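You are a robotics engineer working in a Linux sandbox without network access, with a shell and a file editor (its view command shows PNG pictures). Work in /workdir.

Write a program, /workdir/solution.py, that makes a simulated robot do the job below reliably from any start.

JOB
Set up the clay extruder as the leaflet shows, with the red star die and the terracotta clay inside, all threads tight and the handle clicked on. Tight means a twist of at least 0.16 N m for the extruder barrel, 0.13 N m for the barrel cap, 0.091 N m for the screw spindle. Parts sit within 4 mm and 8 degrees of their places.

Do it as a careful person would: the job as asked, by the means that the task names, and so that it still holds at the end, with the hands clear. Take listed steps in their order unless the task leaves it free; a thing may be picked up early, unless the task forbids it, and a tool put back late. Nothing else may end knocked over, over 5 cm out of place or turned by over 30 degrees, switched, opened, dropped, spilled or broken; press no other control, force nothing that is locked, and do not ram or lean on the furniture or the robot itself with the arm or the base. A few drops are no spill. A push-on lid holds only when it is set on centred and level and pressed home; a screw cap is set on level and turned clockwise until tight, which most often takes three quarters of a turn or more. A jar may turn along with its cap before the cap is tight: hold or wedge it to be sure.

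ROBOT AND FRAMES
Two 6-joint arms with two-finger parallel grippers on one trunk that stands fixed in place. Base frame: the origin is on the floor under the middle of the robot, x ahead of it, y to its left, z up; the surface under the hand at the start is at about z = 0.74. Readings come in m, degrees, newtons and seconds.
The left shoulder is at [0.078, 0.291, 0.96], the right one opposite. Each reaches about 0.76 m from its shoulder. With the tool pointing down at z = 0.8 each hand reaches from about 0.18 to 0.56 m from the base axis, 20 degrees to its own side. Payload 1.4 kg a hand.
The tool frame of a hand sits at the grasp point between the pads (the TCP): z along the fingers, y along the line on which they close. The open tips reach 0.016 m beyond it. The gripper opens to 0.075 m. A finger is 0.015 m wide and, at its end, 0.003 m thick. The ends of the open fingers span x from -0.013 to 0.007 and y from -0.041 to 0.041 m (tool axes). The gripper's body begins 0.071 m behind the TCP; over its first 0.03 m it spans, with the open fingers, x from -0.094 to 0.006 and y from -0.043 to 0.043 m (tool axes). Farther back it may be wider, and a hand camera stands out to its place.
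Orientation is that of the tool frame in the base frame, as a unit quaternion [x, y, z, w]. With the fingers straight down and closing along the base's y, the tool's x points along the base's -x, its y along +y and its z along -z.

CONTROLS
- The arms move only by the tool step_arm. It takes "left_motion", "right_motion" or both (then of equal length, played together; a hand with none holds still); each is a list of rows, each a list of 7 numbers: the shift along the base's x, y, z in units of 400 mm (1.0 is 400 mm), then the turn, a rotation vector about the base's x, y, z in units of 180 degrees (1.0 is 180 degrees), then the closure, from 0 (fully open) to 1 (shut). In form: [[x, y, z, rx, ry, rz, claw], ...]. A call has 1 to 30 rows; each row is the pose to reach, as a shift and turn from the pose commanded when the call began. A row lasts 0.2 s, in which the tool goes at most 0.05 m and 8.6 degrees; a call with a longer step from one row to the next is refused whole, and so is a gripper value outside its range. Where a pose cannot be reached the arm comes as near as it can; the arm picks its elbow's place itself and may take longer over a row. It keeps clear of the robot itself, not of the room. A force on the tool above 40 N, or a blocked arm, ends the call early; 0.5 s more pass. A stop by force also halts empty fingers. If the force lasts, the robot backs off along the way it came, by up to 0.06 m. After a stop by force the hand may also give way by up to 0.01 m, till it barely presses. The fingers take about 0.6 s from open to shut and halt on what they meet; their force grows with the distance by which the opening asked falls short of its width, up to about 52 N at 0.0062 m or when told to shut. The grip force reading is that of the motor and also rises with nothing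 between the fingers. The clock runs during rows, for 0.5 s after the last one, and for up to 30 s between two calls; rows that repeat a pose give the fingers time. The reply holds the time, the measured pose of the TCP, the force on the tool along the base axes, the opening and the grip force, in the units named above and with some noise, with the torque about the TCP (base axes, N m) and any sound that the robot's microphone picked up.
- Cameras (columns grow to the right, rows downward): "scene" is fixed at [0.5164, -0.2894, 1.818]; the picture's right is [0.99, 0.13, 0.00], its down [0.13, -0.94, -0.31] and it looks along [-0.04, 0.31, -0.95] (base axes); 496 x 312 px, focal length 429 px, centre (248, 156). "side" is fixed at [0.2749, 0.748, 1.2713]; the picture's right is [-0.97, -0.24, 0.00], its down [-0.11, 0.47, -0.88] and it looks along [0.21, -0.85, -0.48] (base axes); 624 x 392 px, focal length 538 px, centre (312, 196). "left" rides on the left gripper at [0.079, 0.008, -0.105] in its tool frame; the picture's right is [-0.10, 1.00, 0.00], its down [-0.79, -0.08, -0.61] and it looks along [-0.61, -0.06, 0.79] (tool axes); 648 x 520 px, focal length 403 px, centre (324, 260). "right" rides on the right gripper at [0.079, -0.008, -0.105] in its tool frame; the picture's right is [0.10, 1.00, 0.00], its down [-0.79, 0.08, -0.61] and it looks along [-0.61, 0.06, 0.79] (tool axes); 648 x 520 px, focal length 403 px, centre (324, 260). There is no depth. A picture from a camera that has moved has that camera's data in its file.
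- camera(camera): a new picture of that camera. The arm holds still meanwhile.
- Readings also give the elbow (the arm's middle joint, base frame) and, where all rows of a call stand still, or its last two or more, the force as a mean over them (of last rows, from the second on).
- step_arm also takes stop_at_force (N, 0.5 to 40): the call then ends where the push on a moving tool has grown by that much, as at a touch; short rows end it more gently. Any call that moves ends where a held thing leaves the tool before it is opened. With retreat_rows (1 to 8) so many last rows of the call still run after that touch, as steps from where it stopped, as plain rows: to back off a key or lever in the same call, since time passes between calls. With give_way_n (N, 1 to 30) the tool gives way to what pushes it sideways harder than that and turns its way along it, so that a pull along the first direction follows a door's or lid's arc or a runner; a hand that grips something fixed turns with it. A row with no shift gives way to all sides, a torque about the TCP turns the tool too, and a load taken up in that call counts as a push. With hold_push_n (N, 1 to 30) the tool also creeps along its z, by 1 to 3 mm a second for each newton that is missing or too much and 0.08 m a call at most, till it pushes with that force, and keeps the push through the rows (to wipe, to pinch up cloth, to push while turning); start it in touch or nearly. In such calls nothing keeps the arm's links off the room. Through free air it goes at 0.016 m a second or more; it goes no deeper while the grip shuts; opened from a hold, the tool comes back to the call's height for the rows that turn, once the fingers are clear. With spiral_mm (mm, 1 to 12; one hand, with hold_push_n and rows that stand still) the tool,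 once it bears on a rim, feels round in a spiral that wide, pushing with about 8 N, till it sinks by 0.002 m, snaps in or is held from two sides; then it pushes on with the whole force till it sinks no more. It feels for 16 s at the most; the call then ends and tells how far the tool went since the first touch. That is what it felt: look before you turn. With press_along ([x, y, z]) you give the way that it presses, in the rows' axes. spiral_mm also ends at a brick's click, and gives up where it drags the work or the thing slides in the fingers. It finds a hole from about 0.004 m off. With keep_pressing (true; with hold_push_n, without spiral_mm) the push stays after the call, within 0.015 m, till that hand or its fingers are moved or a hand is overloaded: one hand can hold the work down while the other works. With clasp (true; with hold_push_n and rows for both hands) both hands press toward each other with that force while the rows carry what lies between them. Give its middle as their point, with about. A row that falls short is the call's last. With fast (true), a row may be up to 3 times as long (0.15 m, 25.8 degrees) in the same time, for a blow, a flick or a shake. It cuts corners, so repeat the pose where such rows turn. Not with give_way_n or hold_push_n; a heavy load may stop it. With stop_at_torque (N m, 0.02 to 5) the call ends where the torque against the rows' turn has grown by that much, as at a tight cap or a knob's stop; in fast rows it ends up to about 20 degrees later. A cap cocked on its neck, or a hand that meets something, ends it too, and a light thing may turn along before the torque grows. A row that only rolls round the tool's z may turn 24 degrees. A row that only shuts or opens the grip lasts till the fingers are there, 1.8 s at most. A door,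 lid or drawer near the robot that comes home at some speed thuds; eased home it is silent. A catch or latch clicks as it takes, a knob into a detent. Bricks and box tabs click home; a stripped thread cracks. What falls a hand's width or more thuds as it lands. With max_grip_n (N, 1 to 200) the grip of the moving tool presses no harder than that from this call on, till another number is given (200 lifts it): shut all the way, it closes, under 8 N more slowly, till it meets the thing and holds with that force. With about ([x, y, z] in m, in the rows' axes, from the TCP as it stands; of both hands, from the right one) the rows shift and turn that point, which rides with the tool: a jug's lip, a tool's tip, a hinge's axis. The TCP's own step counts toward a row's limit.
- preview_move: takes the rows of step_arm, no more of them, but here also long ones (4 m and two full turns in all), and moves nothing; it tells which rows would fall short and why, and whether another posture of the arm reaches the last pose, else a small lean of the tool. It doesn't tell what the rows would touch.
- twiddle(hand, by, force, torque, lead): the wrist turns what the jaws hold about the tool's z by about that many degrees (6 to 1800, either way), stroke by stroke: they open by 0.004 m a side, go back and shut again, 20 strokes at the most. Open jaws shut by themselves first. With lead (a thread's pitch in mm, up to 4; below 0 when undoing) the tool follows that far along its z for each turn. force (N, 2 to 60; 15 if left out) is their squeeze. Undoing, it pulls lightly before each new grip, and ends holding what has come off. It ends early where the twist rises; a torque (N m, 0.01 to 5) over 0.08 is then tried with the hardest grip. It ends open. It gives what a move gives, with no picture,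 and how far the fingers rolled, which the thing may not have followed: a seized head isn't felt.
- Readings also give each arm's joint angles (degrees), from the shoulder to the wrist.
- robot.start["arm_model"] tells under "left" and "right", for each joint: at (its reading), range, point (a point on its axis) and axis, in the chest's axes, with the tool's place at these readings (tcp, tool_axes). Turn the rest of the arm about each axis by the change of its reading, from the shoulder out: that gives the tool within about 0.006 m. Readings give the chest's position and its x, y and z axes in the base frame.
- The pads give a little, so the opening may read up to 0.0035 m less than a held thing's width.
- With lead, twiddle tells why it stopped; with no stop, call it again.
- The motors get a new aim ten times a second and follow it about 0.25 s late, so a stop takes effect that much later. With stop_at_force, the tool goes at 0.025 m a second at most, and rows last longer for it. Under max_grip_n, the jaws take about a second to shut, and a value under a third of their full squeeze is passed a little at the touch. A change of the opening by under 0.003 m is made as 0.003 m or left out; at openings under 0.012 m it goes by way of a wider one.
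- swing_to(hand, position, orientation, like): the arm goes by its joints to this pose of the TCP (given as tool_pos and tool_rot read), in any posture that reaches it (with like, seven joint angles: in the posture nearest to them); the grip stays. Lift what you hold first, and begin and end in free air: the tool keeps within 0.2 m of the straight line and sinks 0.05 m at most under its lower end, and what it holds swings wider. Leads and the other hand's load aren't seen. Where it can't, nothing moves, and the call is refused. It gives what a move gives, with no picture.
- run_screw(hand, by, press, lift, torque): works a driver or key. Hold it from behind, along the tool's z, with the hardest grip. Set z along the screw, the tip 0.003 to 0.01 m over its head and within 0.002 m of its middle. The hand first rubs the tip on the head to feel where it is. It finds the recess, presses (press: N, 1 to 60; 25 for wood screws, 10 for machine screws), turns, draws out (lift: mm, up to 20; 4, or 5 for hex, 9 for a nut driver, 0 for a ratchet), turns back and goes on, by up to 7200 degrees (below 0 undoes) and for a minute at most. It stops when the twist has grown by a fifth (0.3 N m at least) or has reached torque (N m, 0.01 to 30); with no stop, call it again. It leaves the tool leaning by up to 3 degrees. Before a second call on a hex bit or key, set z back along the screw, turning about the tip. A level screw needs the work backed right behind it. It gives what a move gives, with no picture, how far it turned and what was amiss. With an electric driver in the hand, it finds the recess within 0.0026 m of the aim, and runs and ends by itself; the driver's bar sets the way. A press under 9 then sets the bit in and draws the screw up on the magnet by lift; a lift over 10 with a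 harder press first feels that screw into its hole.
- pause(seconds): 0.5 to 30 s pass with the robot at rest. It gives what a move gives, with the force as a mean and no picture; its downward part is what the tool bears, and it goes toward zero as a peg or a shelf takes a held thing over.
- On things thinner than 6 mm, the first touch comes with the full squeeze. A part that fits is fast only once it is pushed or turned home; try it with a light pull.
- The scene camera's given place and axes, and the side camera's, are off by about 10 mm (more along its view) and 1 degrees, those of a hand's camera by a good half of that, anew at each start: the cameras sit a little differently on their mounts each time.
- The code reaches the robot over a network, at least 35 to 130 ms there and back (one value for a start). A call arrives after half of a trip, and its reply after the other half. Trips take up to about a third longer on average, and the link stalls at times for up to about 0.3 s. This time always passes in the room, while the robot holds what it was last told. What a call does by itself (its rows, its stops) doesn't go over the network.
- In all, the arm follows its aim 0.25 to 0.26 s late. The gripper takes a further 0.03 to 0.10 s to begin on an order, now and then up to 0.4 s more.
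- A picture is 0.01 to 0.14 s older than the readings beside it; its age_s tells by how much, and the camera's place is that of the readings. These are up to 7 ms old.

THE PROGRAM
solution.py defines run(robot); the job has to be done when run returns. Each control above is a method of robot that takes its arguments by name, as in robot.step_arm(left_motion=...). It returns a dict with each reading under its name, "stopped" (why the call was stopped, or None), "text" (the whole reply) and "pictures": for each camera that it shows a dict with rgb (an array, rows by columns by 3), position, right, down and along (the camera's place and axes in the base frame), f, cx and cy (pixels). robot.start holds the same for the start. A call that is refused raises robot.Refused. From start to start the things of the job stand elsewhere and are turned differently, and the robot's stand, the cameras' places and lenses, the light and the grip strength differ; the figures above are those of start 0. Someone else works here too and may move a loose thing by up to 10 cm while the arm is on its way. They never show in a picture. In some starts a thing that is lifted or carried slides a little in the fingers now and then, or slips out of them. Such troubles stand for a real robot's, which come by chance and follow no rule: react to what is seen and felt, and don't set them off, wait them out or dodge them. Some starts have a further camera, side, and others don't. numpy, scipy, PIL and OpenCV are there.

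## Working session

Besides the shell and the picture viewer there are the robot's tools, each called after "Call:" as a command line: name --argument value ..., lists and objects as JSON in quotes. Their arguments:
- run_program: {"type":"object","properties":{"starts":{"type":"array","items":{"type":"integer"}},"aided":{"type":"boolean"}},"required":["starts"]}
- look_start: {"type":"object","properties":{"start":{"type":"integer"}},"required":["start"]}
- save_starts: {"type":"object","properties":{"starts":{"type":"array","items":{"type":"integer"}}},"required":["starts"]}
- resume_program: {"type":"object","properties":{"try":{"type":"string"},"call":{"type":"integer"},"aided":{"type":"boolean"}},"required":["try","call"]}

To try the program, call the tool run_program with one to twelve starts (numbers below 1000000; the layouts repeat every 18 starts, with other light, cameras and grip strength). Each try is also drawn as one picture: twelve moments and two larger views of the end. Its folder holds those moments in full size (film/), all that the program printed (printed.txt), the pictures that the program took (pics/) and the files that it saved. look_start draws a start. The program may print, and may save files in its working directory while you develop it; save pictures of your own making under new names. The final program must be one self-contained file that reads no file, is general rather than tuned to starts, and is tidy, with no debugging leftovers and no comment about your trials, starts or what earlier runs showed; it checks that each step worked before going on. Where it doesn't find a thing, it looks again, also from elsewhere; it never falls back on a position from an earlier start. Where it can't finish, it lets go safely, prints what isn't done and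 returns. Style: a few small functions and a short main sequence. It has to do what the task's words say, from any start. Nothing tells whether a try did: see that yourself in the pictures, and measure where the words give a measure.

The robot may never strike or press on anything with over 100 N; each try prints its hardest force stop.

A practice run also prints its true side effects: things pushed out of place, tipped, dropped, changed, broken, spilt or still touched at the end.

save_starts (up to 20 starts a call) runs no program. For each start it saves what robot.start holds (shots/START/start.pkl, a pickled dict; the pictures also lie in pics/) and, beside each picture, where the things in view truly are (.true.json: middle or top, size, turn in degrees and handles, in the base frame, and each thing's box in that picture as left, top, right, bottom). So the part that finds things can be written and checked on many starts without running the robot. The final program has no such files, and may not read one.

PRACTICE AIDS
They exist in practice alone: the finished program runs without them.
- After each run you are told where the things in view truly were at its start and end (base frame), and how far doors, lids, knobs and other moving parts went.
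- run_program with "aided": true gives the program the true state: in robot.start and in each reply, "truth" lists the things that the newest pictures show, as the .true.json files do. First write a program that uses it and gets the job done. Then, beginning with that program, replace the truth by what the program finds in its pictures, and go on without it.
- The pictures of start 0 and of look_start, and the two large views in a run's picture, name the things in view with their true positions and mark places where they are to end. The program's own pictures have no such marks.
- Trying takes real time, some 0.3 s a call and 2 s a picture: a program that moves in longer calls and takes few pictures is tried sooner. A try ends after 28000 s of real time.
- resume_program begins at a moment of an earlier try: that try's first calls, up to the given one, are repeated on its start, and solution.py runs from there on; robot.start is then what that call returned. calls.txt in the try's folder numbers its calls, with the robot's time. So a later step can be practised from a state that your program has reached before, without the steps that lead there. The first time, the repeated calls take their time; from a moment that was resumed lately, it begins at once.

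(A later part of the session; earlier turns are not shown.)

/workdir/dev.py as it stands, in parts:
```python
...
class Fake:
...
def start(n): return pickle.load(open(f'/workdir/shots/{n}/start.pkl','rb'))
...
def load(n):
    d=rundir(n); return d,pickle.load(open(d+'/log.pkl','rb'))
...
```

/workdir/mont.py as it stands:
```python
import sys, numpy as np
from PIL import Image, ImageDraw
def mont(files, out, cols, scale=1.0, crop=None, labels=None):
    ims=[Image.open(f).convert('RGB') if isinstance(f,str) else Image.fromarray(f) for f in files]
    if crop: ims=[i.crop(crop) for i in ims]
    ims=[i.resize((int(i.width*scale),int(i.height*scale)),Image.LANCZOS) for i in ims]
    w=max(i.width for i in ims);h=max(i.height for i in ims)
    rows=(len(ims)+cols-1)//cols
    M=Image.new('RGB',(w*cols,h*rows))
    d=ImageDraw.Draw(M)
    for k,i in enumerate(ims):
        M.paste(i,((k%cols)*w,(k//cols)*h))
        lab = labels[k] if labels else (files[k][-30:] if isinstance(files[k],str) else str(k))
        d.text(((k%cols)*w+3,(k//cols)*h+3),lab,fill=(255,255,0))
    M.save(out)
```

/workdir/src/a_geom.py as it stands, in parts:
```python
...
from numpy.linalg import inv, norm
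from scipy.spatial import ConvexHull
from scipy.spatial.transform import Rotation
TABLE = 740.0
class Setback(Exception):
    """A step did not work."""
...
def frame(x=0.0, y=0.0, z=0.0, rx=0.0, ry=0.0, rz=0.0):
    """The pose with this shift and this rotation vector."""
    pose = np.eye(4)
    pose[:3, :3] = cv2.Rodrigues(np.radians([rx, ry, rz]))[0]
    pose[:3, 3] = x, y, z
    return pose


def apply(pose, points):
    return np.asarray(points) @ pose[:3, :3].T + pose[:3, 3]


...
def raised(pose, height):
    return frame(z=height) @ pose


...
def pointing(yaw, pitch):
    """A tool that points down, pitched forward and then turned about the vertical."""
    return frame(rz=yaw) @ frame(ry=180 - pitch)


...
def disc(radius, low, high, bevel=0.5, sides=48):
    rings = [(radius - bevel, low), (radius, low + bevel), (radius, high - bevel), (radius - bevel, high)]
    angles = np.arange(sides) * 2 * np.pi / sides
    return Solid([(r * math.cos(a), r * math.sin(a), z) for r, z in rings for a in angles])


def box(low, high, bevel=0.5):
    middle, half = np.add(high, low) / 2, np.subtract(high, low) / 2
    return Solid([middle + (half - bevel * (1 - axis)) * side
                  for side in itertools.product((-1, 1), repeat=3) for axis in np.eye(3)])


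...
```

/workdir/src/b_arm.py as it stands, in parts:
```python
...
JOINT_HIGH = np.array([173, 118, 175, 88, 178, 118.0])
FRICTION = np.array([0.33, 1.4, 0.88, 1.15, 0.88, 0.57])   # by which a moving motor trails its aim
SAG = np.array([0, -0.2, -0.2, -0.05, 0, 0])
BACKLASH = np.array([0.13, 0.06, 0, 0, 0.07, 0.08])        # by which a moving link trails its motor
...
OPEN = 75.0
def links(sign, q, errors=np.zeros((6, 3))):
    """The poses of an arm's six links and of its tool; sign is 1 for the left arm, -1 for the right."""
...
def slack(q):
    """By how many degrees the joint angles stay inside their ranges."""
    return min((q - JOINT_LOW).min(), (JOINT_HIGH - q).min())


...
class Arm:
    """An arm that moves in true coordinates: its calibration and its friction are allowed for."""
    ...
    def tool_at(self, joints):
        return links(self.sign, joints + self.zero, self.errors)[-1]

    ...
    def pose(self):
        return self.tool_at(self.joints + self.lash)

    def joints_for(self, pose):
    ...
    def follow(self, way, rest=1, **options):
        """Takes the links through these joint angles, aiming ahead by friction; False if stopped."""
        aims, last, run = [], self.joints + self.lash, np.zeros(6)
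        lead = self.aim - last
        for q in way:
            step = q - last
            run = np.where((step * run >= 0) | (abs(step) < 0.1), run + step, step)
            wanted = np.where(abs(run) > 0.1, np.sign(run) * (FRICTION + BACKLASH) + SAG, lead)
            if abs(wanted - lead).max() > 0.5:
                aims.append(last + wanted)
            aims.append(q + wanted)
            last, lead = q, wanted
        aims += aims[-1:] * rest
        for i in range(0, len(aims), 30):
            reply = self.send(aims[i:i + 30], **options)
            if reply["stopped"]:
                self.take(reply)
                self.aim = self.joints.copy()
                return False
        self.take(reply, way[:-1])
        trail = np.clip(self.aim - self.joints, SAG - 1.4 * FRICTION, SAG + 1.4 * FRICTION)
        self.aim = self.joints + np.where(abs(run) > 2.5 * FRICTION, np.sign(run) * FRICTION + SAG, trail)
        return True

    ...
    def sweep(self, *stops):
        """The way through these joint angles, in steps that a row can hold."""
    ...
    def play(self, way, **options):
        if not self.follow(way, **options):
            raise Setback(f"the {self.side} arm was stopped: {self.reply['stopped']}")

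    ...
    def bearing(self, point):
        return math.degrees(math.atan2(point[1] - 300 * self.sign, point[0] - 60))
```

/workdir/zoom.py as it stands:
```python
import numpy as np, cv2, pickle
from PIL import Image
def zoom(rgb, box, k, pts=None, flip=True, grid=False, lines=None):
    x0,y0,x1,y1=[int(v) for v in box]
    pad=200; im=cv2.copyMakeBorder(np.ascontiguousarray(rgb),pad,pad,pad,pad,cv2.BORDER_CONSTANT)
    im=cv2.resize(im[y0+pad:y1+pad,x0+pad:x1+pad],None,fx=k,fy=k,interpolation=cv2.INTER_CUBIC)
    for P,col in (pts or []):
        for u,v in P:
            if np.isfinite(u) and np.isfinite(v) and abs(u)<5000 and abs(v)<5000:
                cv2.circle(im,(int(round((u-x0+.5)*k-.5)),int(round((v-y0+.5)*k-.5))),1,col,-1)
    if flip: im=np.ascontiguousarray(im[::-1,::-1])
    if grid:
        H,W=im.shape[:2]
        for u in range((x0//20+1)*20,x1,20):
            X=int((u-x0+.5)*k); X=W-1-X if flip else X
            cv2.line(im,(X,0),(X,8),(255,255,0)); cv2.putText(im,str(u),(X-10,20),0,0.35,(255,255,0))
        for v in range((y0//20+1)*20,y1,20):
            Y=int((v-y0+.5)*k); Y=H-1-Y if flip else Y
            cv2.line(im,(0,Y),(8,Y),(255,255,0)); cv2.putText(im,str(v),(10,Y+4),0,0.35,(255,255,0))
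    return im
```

```bash
cd /workdir && python3 - <<'E'
s=open('src/b_arm.py').read()
s=s.replace("FRICTION = np.array([0.33, 1.4, 0.88, 1.15, 0.88, 0.57])","FRICTION = np.array([0.22, 1.25, 0.9, 1.0, 0.75, 0.7])")
s=s.replace("SAG = np.array([0, -0.2, -0.2, -0.05, 0, 0])","SAG = np.array([0, -0.1, -0.25, 0, 0, 0])")
old=s[s.index("            wanted = np.where(abs(run) > 0.1"):s.index("            if abs(wanted - lead).max()")]
new="""            ahead = FRICTION * np.clip(0.55 + 0.45 * abs(run), 0, 1) + BACKLASH
            wanted = np.sign(run) * np.maximum(ahead, np.sign(run) * (lead - SAG)) + SAG
            wanted = np.where(abs(run) > 0.08, wanted, lead)
"""
s=s.replace(old,new).replace("SAG - 1.4 * FRICTION, SAG + 1.4 * FRICTION","SAG - 2 * FRICTION, SAG + 2 * FRICTION")
open('src/b_arm.py','w').write(s)
E
cat > src/e_parts.py <<'E'
# ---------------------------------------------------------------- parts

class Part(Body):
    """A part. Its frame has the origin in the middle of its lower end, and z upward as it is built in."""

    def __init__(self, name, solids, tilts, width, force, pinch, holds, entry, seat):
        super().__init__(solids)
        self.name, self.width, self.force, self.entry, self.seat = name, width, force, entry, seat
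        self.pinch, self.holds = np.array(pinch, float), holds
        corners = np.vstack([solid.corners for solid in solids])
        self.height = corners[:, 2].max()
        self.round = np.ptp(corners[:, 0]) < 1.2 * np.ptp(corners[:, 1])
        self.rests = [frame(ry=tilt) @ frame(z=-self.height / 2) for tilt in tilts]
        self.rests = [raised(rest, TABLE - apply(rest, corners)[:, 2].min()) for rest in self.rests]
        self.points = filling(solids)
        self.held = None

    @property
    def middle(self):
        return apply(self.pose, (0, 0, self.height / 2))

    def grasp(self, pitch, hold):
        """The tool's pose in the part's frame when it pinches the axis at that height."""
        return frame(z=hold) @ pointing(0, pitch) @ frame(*-self.pinch)


def filling(solids, step=4.0):
    """Points that fill the solids."""
    found = []
    for solid in solids:
        low, high = solid.corners.min(0), solid.corners.max(0)
        axes = [np.linspace(a + 0.5, b - 0.5, math.ceil((b - a) / step) + 1) for a, b in zip(low, high)]
        grid = np.stack(np.meshgrid(*axes), -1).reshape(-1, 3)
        found.append(grid[(grid @ solid.planes[:, :3].T + solid.planes[:, 3]).max(1) < 1])
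    return np.vstack(found)


def kit():
    """The parts in the leaflet's order; entry and seat are heights of the lower end over the table."""
    return [
        Part("die", [disc(12.8, 0, 13, 0.6)], [0], 25.6, 20, (2, 0, 12), [9.5], 64.3, 61.3),
        Part("barrel", [disc(21.3, 0, 22.3), disc(15, 22.3, 95, 1.4)], [95], 30, 40, (0, 0, 6), [56], 74.5, 52),
        Part("clay", [disc(10, 0, 49.5, 1.5)], [0], 20, 5, (1, 0, 10), [38], 147, 74),
        Part("piston", [disc(10.7, 0, 22, 1.2)], [0], 21.4, 20, (2, 0, 12), [16.5], 147, 124),
        Part("cap", [disc(19.4, 0, 22)], [0], 38.8, 30, (1, 0, 11), [11], 147, 138),
        Part("spindle", [disc(3.5, 0, 51.5, 0.8), disc(13.1, 51.5, 67), disc(3.5, 67, 79, 0.8)], [90], 26, 40,
             (0, 0, 9), [59], 160, 135),
        Part("handle", [disc(11.5, 0, 12), box((-42, -11, 12), (42, 11, 24), 2.3)], [0], 22, 40, (1, 0, 10), [17], 214, 202),
    ]


E
cat > src/f_room.py <<'E'
# ---------------------------------------------------------------- clearance and ways

def finger_balls(gap):
    """Rows of (x, y, z, radius) that cover the fingers, in the tool frame."""
    balls = []
    for z, thick in ((13, 3), (7, 4), (0, 5.5), (-9, 7), (-20, 11), (-35, 19), (-52, 28)):
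        radius = thick / 2 + 0.5
        for x in np.linspace(7 - radius, 0.88 * z - 19 + radius, 3 if z > 5 else 5):
            balls += [(x, side * (gap + thick) / 2, z, radius) for side in (1, -1)]
    return np.array(balls)


BODY_BALLS = np.array([(x, y, -84, 15) for x in (-8, -32, -56, -80) for y in (-36, -12, 12, 36)]
                      + [(-44, 0, z, 33) for z in (-115, -140, -170, -200)]
                      + [(x, 0, -115, 9) for x in (0, 15, 30, 45, 60)] + [(82, y, -110, 17) for y in (-8, 8)])


def placed(pose, balls):
    return np.c_[apply(pose, balls[:, :3]), balls[:, 3]]


def hand_balls(pose, gap):
    return placed(pose, np.vstack([finger_balls(gap), BODY_BALLS]))


def arm_balls(arm, q):
    joints = [pose[:3, 3] for pose in links(arm.sign, q + arm.zero, arm.errors)[1:5]]
    return np.vstack([np.c_[np.linspace(a, b, 8), [45] * 8] for a, b in zip(joints, joints[1:])])


class Room:
    """What stands in the way, as points."""

    def __init__(self, clouds):
        self.tree = cKDTree(np.vstack(clouds))

    def clearance(self, balls, enough=40.0):
        gaps = self.tree.query(balls[:, :3], distance_upper_bound=enough + balls[:, 3].max())[0] - balls[:, 3]
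        return min(gaps.min(), enough)


def travel(arm, goal, room, load=None):
    """Takes the tool, and the part it holds, to the goal by the shortest way that keeps clear."""
    cargo = np.zeros((0, 4)) if load is None else np.c_[apply(load.held, load.points[::5]), [3] * len(load.points[::5])]
    carried = np.vstack([finger_balls(arm.gap), BODY_BALLS, cargo])

    def clearance(q):
        balls = placed(arm.tool_at(q), carried)
        return min(room.clearance(np.vstack([balls, arm_balls(arm, q)])), (balls[:, 2] - balls[:, 3]).min() - TABLE)

    def detours(pose):
        back = frame(rz=arm.bearing(pose[:3, 3]))[:3, 0]
        stops = [arm.joints_for(frame(*(-pull * back + (0, 0, lift))) @ pose)
                 for lift, pull in ((50, 0), (50, 70), (110, 30), (100, 130), (180, 90))]
        return [()] + [(q,) for q in stops if slack(q) > 1]
    end = arm.joints_for(goal)
    if slack(end) < 0:
        raise Setback(f"the {arm.side} arm cannot reach that far")
    routes = [(*out, *middle, *into, end) for out in detours(arm.pose) for into in detours(goal)
              for middle in ((), (arm.home,))]
    routes.sort(key=lambda route: norm(np.diff([arm.joints, *route], axis=0), axis=1).sum() + 5 * len(route))
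    wanted = min(25, clearance(arm.joints) - 2, clearance(end) - 2)
    legs = {}

    def leg(a, b):
        key = (*a, *b)
        if key not in legs:
            legs[key] = min(clearance(q) for q in np.linspace(a, b, 3 + int(norm(b - a) / 3)))
        return legs[key]
    best = max(routes, key=lambda route: min(wanted, *(leg(a, b) for a, b in zip((arm.joints,) + route, route)))) \
        if leg(arm.joints, end) < wanted else (end,)
    arm.play(arm.sweep(*best), rest=2)


E
sed -i 's/from scipy.spatial import ConvexHull$/from scipy.spatial import ConvexHull, cKDTree/' src/a_geom.py
cat > src/g_plan.py <<'E'
# ---------------------------------------------------------------- choosing grasps

PITCHES = [-120, -105, -90, -75, -60, -45, -30, -15, 0, 15, 25, 30, 35, 40, 45, 50, 60, 65, 75, 90, 105, 120, 135]
RISE = 45.0   # a part is approached from this far above


def rating(arm, pose, gap, room):
    """How good a tool pose at the table is: above 0 it can be used, and 1 is ample."""
    if pose[2, 2] > -0.6:
        return -1.0
    balls = hand_balls(pose, gap)
    low = balls[:, 2] - balls[:, 3] - TABLE
    marks = [(low.min() - 2) * 5, (low[-len(BODY_BALLS):].min() - 4) / 12]
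    if min(marks) > 0:
        marks += [(min(slack(arm.joints_for(raised(pose, up))) for up in (0, RISE)) - 1) / 10]
    if min(marks) > 0:
        marks += [(min(room.clearance(balls + (0, 0, up, 0)) for up in (0, 15, 30)) - 2) / 12]
    return min(1.0, *marks)


def opening(part, twist=0):
    return min(OPEN, part.width + 20 + abs(twist))


def grasps(arm, part, pose, room, pitches=PITCHES):
    """Yields (rating, pitch, hold, pose as the grasp sees it, twist) for the part at that pose."""
    upright = abs(pose[2, 2]) > 0.7
    for spin in range(0, 360, 10 if upright else 15) if part.round else (0, 180):
        for twist in (0,) if part.round and upright else (0, -20, 20, -35, 35):
            middle = apply(pose, (0, 0, part.holds[0]))
            turned = frame(*middle, rz=twist) @ frame(*-middle) @ pose @ frame(rz=spin)
            for pitch, hold in itertools.product(pitches, part.holds):
                tool = turned @ part.grasp(pitch, hold)
                mark = rating(arm, tool, opening(part, twist), room)
                if mark > 0:
                    yield mark * (1 - abs(twist) / 50) * (1 - abs(tool[2, 1])), pitch, hold, turned, twist


def turning_range(arm, axis, grasp, heights):
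    """The least and the greatest yaw at which a grasp is within reach at these heights on the axis."""
    ahead = round(arm.bearing(axis[:3, 3]))
    yaws = [yaw for yaw in range(ahead - 55, ahead + 56, 5)
            if all(slack(arm.joints_for(raised(axis, z) @ frame(rz=yaw) @ grasp)) > 5 for z in heights)]
    return (yaws[0], yaws[-1]) if yaws else (0, 0)


E
cat > t_p1.py <<'E'
from dev import *
import json,time
s=start(0); L=Arm(Fake(s),'left'); K=kit()
for c in((460,300),(510,250),(510,150),(510,50),(560,100),(560,50)):
    ax=frame(*c,740); print(c,round(L.bearing(ax[:3,3])))
    for p in K:
        print('  ',p.name.ljust(8),' '.join(f"{pt}:{np.ptp(turning_range(L,ax,p.grasp(pt,p.holds[0]),(p.entry+25,p.entry)))}" for pt in(0,15,25,30,35,40,45,50,60,65,75)))
    p=K[-1]
    print('   handle y',[(yaw,pt,int(sl)) for yaw in(90,-90) for pt in range(-35,50,5) if (sl:=min(slack(L.joints_for(raised(ax,z)@frame(rz=yaw)@p.grasp(pt,17))) for z in(202,225)))>0])
E
python3 t_p1.py
```

```text
(460, 300) 0
   die      0:110 15:110 25:110 30:110 35:110 40:110 45:110 50:110 60:110 65:110 75:110
   barrel   0:110 15:110 25:110 30:110 35:110 40:110 45:110 50:110 60:110 65:110 75:110
   clay     0:110 15:110 25:110 30:110 35:110 40:110 45:110 50:110 60:110 65:110 75:110
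   piston   0:110 15:110 25:110 30:110 35:110 40:110 45:110 50:110 60:110 65:110 75:110
   cap      0:110 15:110 25:110 30:110 35:110 40:110 45:110 50:110 60:110 65:110 75:110
   spindle  0:0 15:110 25:110 30:110 35:110 40:110 45:110 50:110 60:110 65:110 75:110
   handle   0:0 15:110 25:110 30:110 35:110 40:110 45:110 50:110 60:110 65:110 75:110
   handle y [(90, -20, 0), (90, -15, 0), (90, -10, 1), (90, -5, 1), (90, 0, 1), (90, 5, 1), (90, 10, 0), (90, 15, 0), (-90, -20, 0), (-90, -15, 0), (-90, -10, 1), (-90, -5, 1), (-90, 0, 1), (-90, 5, 1), (-90, 10, 0), (-90, 15, 0)]
(510, 250) -6
   die      0:110 15:110 25:110 30:110 35:110 40:110 45:110 50:110 60:110 65:110 75:110
   barrel   0:110 15:110 25:110 30:110 35:110 40:110 45:110 50:110 60:110 65:110 75:110
   clay     0:0 15:110 25:110 30:110 35:110 40:110 45:110 50:110 60:110 65:110 75:110
   piston   0:0 15:110 25:110 30:110 35:110 40:110 45:110 50:110 60:110 65:110 75:110
   cap      0:0 15:110 25:110 30:110 35:110 40:110 45:110 50:110 60:110 65:110 75:110
   spindle  0:0 15:70 25:110 30:110 35:110 40:110 45:110 50:110 60:110 65:110 75:110
   handle   0:0 15:0 25:110 30:110 35:110 40:110 45:110 50:110 60:110 65:110 75:110
   handle y []
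(510, 150) -18
   die      0:110 15:110 25:110 30:110 35:110 40:110 45:110 50:110 60:110 65:110 75:110
   barrel   0:0 15:110 25:110 30:110 35:110 40:110 45:110 50:110 60:110 65:110 75:110
   clay     0:0 15:100 25:110 30:110 35:110 40:110 45:110 50:110 60:110 65:110 75:110
   piston   0:0 15:110 25:110 30:110 35:110 40:110 45:110 50:110 60:110 65:110 75:110
   cap      0:0 15:110 25:110 30:110 35:110 40:110 45:110 50:110 60:110 65:110 75:110
   spindle  0:0 15:0 25:110 30:110 35:110 40:110 45:110 50:110 60:110 65:110 75:110
   handle   0:0 15:0 25:100 30:110 35:110 40:110 45:110 50:110 60:110 65:110 75:110
   handle y [(90, -35, 8), (90, -30, 6), (90, -25, 3), (90, -20, 0), (-90, 35, 0), (-90, 40, 3), (-90, 45, 5)]
(510, 50) -29
   die      0:0 15:110 25:110 30:110 35:110 40:110 45:110 50:110 60:110 65:110 75:110
   barrel   0:0 15:20 25:110 30:110 35:110 40:110 45:110 50:110 60:110 65:110 75:110
   clay     0:0 15:0 25:80 30:110 35:110 40:110 45:110 50:110 60:110 65:110 75:110
   piston   0:0 15:0 25:100 30:110 35:110 40:110 45:110 50:110 60:110 65:110 75:110
   cap      0:0 15:0 25:110 30:110 35:110 40:110 45:110 50:110 60:110 65:110 75:110
   spindle  0:0 15:0 25:30 30:80 35:100 40:110 45:110 50:110 60:110 65:110 75:110
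   handle   0:0 15:0 25:0 30:70 35:90 40:110 45:110 50:110 60:110 65:110 75:110
   handle y [(90, -35, 11), (90, -30, 10), (90, -25, 6), (-90, 40, 3), (-90, 45, 14)]
(560, 100) -22
   die      0:0 15:0 25:110 30:110 35:110 40:110 45:110 50:110 60:110 65:110 75:110
   barrel   0:0 15:0 25:90 30:110 35:110 40:110 45:110 50:110 60:110 65:110 75:110
   clay     0:0 15:0 25:0 30:70 35:100 40:110 45:110 50:110 60:110 65:110 75:110
   piston   0:0 15:0 25:50 30:90 35:110 40:110 45:110 50:110 60:110 65:110 75:110
   cap      0:0 15:0 25:60 30:90 35:110 40:110 45:110 50:110 60:110 65:110 75:110
   spindle  0:0 15:0 25:0 30:30 35:75 40:95 45:110 50:110 60:110 65:110 75:110
   handle   0:0 15:0 25:0 30:0 35:60 40:90 45:100 50:110 60:110 65:110 75:110
   handle y []
(560, 50) -27
   die      0:0 15:0 25:80 30:110 35:110 40:110 45:110 50:110 60:110 65:110 75:110
   barrel   0:0 15:0 25:25 30:80 35:100 40:110 45:110 50:110 60:110 65:110 75:110
   clay     0:0 15:0 25:0 30:15 35:70 40:90 45:105 50:110 60:110 65:110 75:110
   piston   0:0 15:0 25:0 30:50 35:80 40:100 45:110 50:110 60:110 65:110 75:110
   cap      0:0 15:0 25:0 30:60 35:90 40:100 45:110 50:110 60:110 65:110 75:110
   spindle  0:0 15:0 25:0 30:0 35:40 40:75 45:90 50:100 60:110 65:110 75:110
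   handle   0:0 15:0 25:0 30:0 35:10 40:65 45:85 50:100 60:110 65:110 75:110
   handle y []
```

```bash
cd /workdir; ls; ls src runs; cat src/a_geom.py src/b_arm.py
```

```text
build.py
cal_fits.pkl
closeups.pkl
dev.py
e1.py
kin0.py
kin1.py
lib0.py
mont.py
pics
runs
shots
solution.py
src
stand_fits.pkl
start0
t_c1.py
t_c2.py
t_c3.py
t_c4.py
t_c5.py
t_cl.py
t_f3.py
t_fing.py
t_fing2.py
t_fr.py
t_geo.py
t_kin.py
t_kp.py
t_lag.py
t_m1.py
t_p1.py
t_pnp.py
t_prof.py
t_stand.py
v
vis0.py
zoom.py
runs:
002_start0
003_start0
004_start0
004_start2
004_start9
005_start9
006_start9
007_start4
007_start6
008_start4
008_start6

src:
a_geom.py
b_arm.py
c_view.py
d_cal.py
e_parts.py
f_room.py
g_plan.py
x_dev.py
"""Sets up the clay extruder: die, barrel, clay, piston, cap, spindle and handle.

Lengths are in mm and angles in degrees; a pose is a 4 x 4 matrix in the base frame.
The left arm assembles. The right arm fetches far parts and watches from the side.
"""
import itertools
import math

import cv2
import numpy as np
from numpy.linalg import inv, norm
from scipy.spatial import ConvexHull, cKDTree
from scipy.spatial.transform import Rotation

TABLE = 740.0


class Setback(Exception):
    """A step did not work."""


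# ---------------------------------------------------------------- poses and shapes

def frame(x=0.0, y=0.0, z=0.0, rx=0.0, ry=0.0, rz=0.0):
    """The pose with this shift and this rotation vector."""
    pose = np.eye(4)
    pose[:3, :3] = cv2.Rodrigues(np.radians([rx, ry, rz]))[0]
    pose[:3, 3] = x, y, z
    return pose


def apply(pose, points):
    return np.asarray(points) @ pose[:3, :3].T + pose[:3, 3]


def change(start, end):
    """The shift and the rotation vector, in base axes, from one pose to another."""
    turn = Rotation.from_matrix(end[:3, :3] @ start[:3, :3].T).as_rotvec(degrees=True)
    return np.r_[end[:3, 3] - start[:3, 3], turn]


def changed(pose, step):
    moved = frame(0, 0, 0, *step[3:]) @ pose
    moved[:3, 3] = pose[:3, 3] + step[:3]
    return moved


def raised(pose, height):
    return frame(z=height) @ pose


def line(start, end, pace=30.0):
    """Poses along the straight way to end, at most pace mm or pace / 5 degrees apart."""
    step = change(start, end)
    count = math.ceil(max(norm(step[:3]), 5 * norm(step[3:]), 1e-6) / pace)
    return [changed(start, step * (i + 1) / count) for i in range(count)]


def pointing(yaw, pitch):
    """A tool that points down, pitched forward and then turned about the vertical."""
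    return frame(rz=yaw) @ frame(ry=180 - pitch)


class Solid:
    """A convex body."""

    def __init__(self, points):
        hull = ConvexHull(np.array(points, float))
        self.corners = hull.points[hull.vertices]
        self.planes = np.unique(hull.equations.round(4), axis=0)

    def hides(self, eye, points, grow):
        """Whether the solid, grown a little, stands between the eye and each point."""
        along = (points - eye) @ self.planes[:, :3].T
        reach = grow - self.planes[:, :3] @ eye - self.planes[:, 3]
        cuts = reach / np.where(abs(along) < 1e-9, 1e-9, along)
        enter = np.where(along < 0, cuts, 0).max(1)
        leave = np.where(along >= 0, cuts, 9).min(1)
        return (enter < leave) & (enter < 1 - 2 / norm(points - eye, axis=1))


def disc(radius, low, high, bevel=0.5, sides=48):
    rings = [(radius - bevel, low), (radius, low + bevel), (radius, high - bevel), (radius - bevel, high)]
    angles = np.arange(sides) * 2 * np.pi / sides
    return Solid([(r * math.cos(a), r * math.sin(a), z) for r, z in rings for a in angles])


def box(low, high, bevel=0.5):
    middle, half = np.add(high, low) / 2, np.subtract(high, low) / 2
    return Solid([middle + (half - bevel * (1 - axis)) * side
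                  for side in itertools.product((-1, 1), repeat=3) for axis in np.eye(3)])


class Body:
    """Solids at a pose."""

    def __init__(self, solids, pose=None):
        self.solids, self.pose = list(solids), pose

    def contour(self, view, spacing):
        """Points that the view sees on the solids' borders, each with the border's direction."""
        eye, found = apply(inv(self.pose), view.pose[:3, 3]), []
        for solid in self.solids:
            pixels = view.pixels(solid.corners, self.pose)
            ring = cv2.convexHull(pixels.astype(np.float32), returnPoints=False)[:, 0]
            marks = along_line(solid.corners[[*ring, ring[0]]], view, self.pose, spacing)
            for other in self.solids:
                if other is not solid:
                    marks = marks[~other.hides(eye, marks[:, :3], 0.4)]
            found.append(marks)
        return np.vstack(found)


class Fingers(Body):
    """The two fingers of a gripper, with the border that its own camera sees."""

    BORDER = [(-36.2, 1.25, -20), (-5.8, 0, 14.8), (6.8, 0, 14.8), (6.8, 2.8, 14.8), (6.8, 5.1, 2), (6.8, 6.1, -4),
              (6.8, 7.6, -12), (6.8, 13, -25)]

    def __init__(self, pose, gap):
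        tip = [(x, y, z) for z, back, thick in ((15, -6, 3), (-4, -24, 7)) for x in (6, back) for y in (0, thick)]
        shank = tip[4:] + [(x, y, z) for z in (-55, -75) for x in (6, -75) for y in (0, 32)]
        self.sides = [np.array([1, side, 1]) for side in (1, -1)]
        self.middle = np.array([0, gap / 2, 0])
        super().__init__([Solid((piece + self.middle) * side) for piece in (tip, shank) for side in self.sides], pose)

    def contour(self, view, spacing):
        return np.vstack([along_line(((self.BORDER + self.middle) * side)[::side[1]], view, self.pose, spacing)
                          for side in self.sides])


def along_line(corners, view, pose, spacing):
    """Rows of (point, normal in the picture), spacing pixels apart along a polyline."""
    sides = np.diff(view.pixels(corners, pose), axis=0)
    lengths = norm(sides, axis=1)
    marks = np.arange(spacing / 2, min(lengths.sum(), 4000), spacing)
    k = np.searchsorted(lengths.cumsum(), marks)
    left = ((lengths.cumsum()[k] - marks) / lengths[k])[:, None]
    return np.c_[corners[k] * left + corners[k + 1] * (1 - left), sides[k, ::-1] * [1, -1] / lengths[k, None]]


# ---------------------------------------------------------------- arms

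JOINT_LOW = np.array([-148, -88, 28, -88, 2, -118.0])
JOINT_HIGH = np.array([173, 118, 175, 88, 178, 118.0])
FRICTION = np.array([0.22, 1.25, 0.9, 1.0, 0.75, 0.7])   # by which a moving motor trails its aim
SAG = np.array([0, -0.1, -0.25, 0, 0, 0])
BACKLASH = np.array([0.13, 0.06, 0, 0, 0.07, 0.08])        # by which a moving link trails its motor
UPPER_ARM, FOREARM, WRIST, HAND = 264.0, (245.0, 60.0), 74.0, (44.0, 0.0, 166.3)
OPEN = 75.0


def links(sign, q, errors=np.zeros((6, 3))):
    """The poses of an arm's six links and of its tool; sign is 1 for the left arm, -1 for the right."""
    places = errors + [(60, 300 * sign, 960), (20, 0, 0), (0, 0, UPPER_ARM), (FOREARM[0], 0, FOREARM[1]),
                       (WRIST, 0, 0), (0, 0, 0)]
    turns = [(0, 0, -sign * q[0]), (0, q[1], 0), (0, q[2] - 90, 0), (0, q[3], 0),
             (0, 0, sign * (q[4] - 90)), (-sign * q[5], 0, 0)]
    steps = [frame(*place, *turn) for place, turn in zip(places, turns)] + [frame(HAND[2], 0, -HAND[0], ry=90)]
    return list(itertools.accumulate(steps, np.matmul))


def angles(sign, pose):
    """The joint angles for a tool pose. Out of reach, the elbow comes out below its range."""
    x, y, z = apply(pose, np.negative(HAND)) - (60, 300 * sign, 960)
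    azimuth = math.degrees(math.atan2(y, x))
    tool = frame(rz=-azimuth)[:3, :3] @ pose[:3, :3]
    pitch = (math.degrees(math.atan2(-tool[2, 2], tool[0, 2])) + 90) % 360 - 90
    side = math.degrees(math.asin(max(-1, min(1, tool[1, 2]))))
    out = math.hypot(x, y) - 20 - WRIST * math.cos(math.radians(pitch))
    up = z + WRIST * math.sin(math.radians(pitch))
    lower = math.hypot(*FOREARM)
    span = min(max(math.hypot(out, up), 50), UPPER_ARM + lower - 0.01)
    lean = math.acos((UPPER_ARM**2 + span**2 - lower**2) / (2 * UPPER_ARM * span))
    bend = math.acos((UPPER_ARM**2 + lower**2 - span**2) / (2 * UPPER_ARM * lower))
    shoulder = math.degrees(math.atan2(out, up) - lean)
    elbow = 180 - math.degrees(bend - math.atan2(FOREARM[1], FOREARM[0]))
    rest = (frame(ry=pitch) @ frame(rz=side) @ frame(ry=90))[:3, :3].T @ tool
    roll = math.degrees(math.atan2(rest[1, 0], rest[0, 0]))
    return np.array([-sign * azimuth, shoulder, elbow, pitch + 90 - shoulder - elbow, 90 + sign * side, -sign * roll])


def slack(q):
    """By how many degrees the joint angles stay inside their ranges."""
    return min((q - JOINT_LOW).min(), (JOINT_HIGH - q).min())


def camera_pose(picture):
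    u, _, vt = np.linalg.svd(np.transpose([picture["right"], picture["down"], picture["along"]]))
    pose = frame(*np.multiply(picture["position"], 1000))
    pose[:3, :3] = u @ vt
    return pose


class Arm:
    """An arm that moves in true coordinates: its calibration and its friction are allowed for."""

    def __init__(self, robot, side):
        self.robot, self.side, self.sign = robot, side, 1 if side == "left" else -1
        self.zero, self.errors, self.lash = np.zeros(6), np.zeros((6, 3)), np.zeros(6)
        self.joints = np.delete(robot.start[side + "_joint angles"], 2)
        self.take(robot.start)
        self.aim, self.claw = self.joints.copy(), 0.0
        self.drawn_mount = inv(links(self.sign, self.joints)[-1]) @ camera_pose(robot.start["pictures"][side])
        self.mount = self.drawn_mount

    def take(self, reply, passed=()):
        """Takes in the readings after the motors have passed through those joint angles."""
        read = frame(*np.multiply(reply[self.side + "_tool_pos"], 1000))
        read[:3, :3] = Rotation.from_quat(reply[self.side + "_tool_rot"]).as_matrix()
        for q in [*passed, angles(self.sign, read)]:
            self.lash = np.clip(self.lash + self.joints - q, -BACKLASH, BACKLASH)
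            self.joints = q
        self.gap, self.reply = 1000 * reply[self.side + "_finger_gap"], reply

    def tool_at(self, joints):
        return links(self.sign, joints + self.zero, self.errors)[-1]

    @property
    def pose(self):
        return self.tool_at(self.joints + self.lash)

    def joints_for(self, pose):
        wanted = pose
        for _ in range(3):
            q = angles(self.sign, wanted) - self.zero
            if q[2] < 20:
                break
            wanted = wanted @ inv(self.tool_at(q)) @ pose
        return q

    def send(self, aims, **options):
        """Plays one row for each set of aimed joint angles."""
        start = links(self.sign, self.aim)[-1]
        rows = [[*(change(start, links(self.sign, q)[-1]) / [400, 400, 400, 180, 180, 180]).tolist(), self.claw]
                for q in aims]
        reply = self.robot.step_arm(**{self.side + "_motion": rows}, **options)
        self.aim = np.array(aims[-1])
        return reply

    def follow(self, way, rest=1, **options):
        """Takes the links through these joint angles, aiming ahead by friction; False if stopped."""
        aims, last, run = [], self.joints + self.lash, np.zeros(6)
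        lead = self.aim - last
        for q in way:
            step = q - last
            run = np.where((step * run >= 0) | (abs(step) < 0.1), run + step, step)
            ahead = FRICTION * np.clip(0.55 + 0.45 * abs(run), 0, 1) + BACKLASH
            wanted = np.sign(run) * np.maximum(ahead, np.sign(run) * (lead - SAG)) + SAG
            wanted = np.where(abs(run) > 0.08, wanted, lead)
            if abs(wanted - lead).max() > 0.5:
                aims.append(last + wanted)
            aims.append(q + wanted)
            last, lead = q, wanted
        aims += aims[-1:] * rest
        for i in range(0, len(aims), 30):
            reply = self.send(aims[i:i + 30], **options)
            if reply["stopped"]:
                self.take(reply)
                self.aim = self.joints.copy()
                return False
        self.take(reply, way[:-1])
        trail = np.clip(self.aim - self.joints, SAG - 2 * FRICTION, SAG + 2 * FRICTION)
        self.aim = self.joints + np.where(abs(run) > 2.5 * FRICTION, np.sign(run) * FRICTION + SAG, trail)
        return True

    def straight(self, *poses, pace=30.0):
        return [self.joints_for(pose) for a, b in zip((self.pose,) + poses, poses) for pose in line(a, b, pace)]

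    def sweep(self, *stops):
        """The way through these joint angles, in steps that a row can hold."""
        way = []
        for a, b in zip((self.joints,) + stops, stops):
            poses = [self.tool_at(q) for q in np.linspace(a, b, 9)]
            steps = [change(u, v) for u, v in zip(poses, poses[1:])]
            count = math.ceil(8 * max(max(norm(s[:3]) / 42, norm(s[3:]) / 7.5, 1e-6) for s in steps))
            way += list(np.linspace(a, b, count + 1)[1:])
        return way

    def play(self, way, **options):
        if not self.follow(way, **options):
            raise Setback(f"the {self.side} arm was stopped: {self.reply['stopped']}")

    def move(self, *poses, pace=30.0, **options):
        self.play(self.straight(*poses, pace=pace), **options)

    def settle(self, pose, point=(0, 0, 0), sideways=1.0, height=1.5, tries=6):
        """Moves to the pose and corrects until the tool's point is where the pose puts it."""
        for _ in range(tries):
            miss = apply(pose, point) - apply(self.pose, point)
            if norm(miss[:2]) < sideways and abs(miss[2]) < height and norm(change(self.pose, pose)[3:]) < 1.2:
                break
            self.move(pose)

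    def grip(self, gap, force=200):
        """Opens to gap; 0 shuts the fingers with that force."""
        self.claw = float(1 - gap / OPEN)
        self.take(self.send([self.aim] * 3, max_grip_n=force))

    def look(self):
        return View(self.robot.camera(camera=self.side)["pictures"][self.side], self)

    def eye_on(self, target, yaw, pitch, distance, aside=14.0):
        """The tool pose from which the camera sees target at that distance, clear of the fingertips."""
        pose = pointing(yaw, pitch)
        seen = apply(self.mount @ frame(rx=aside), (0, 0, distance))
        return frame(*(np.array(target) - apply(pose, seen))) @ pose

    def bearing(self, point):
        return math.degrees(math.atan2(point[1] - 300 * self.sign, point[0] - 60))
```

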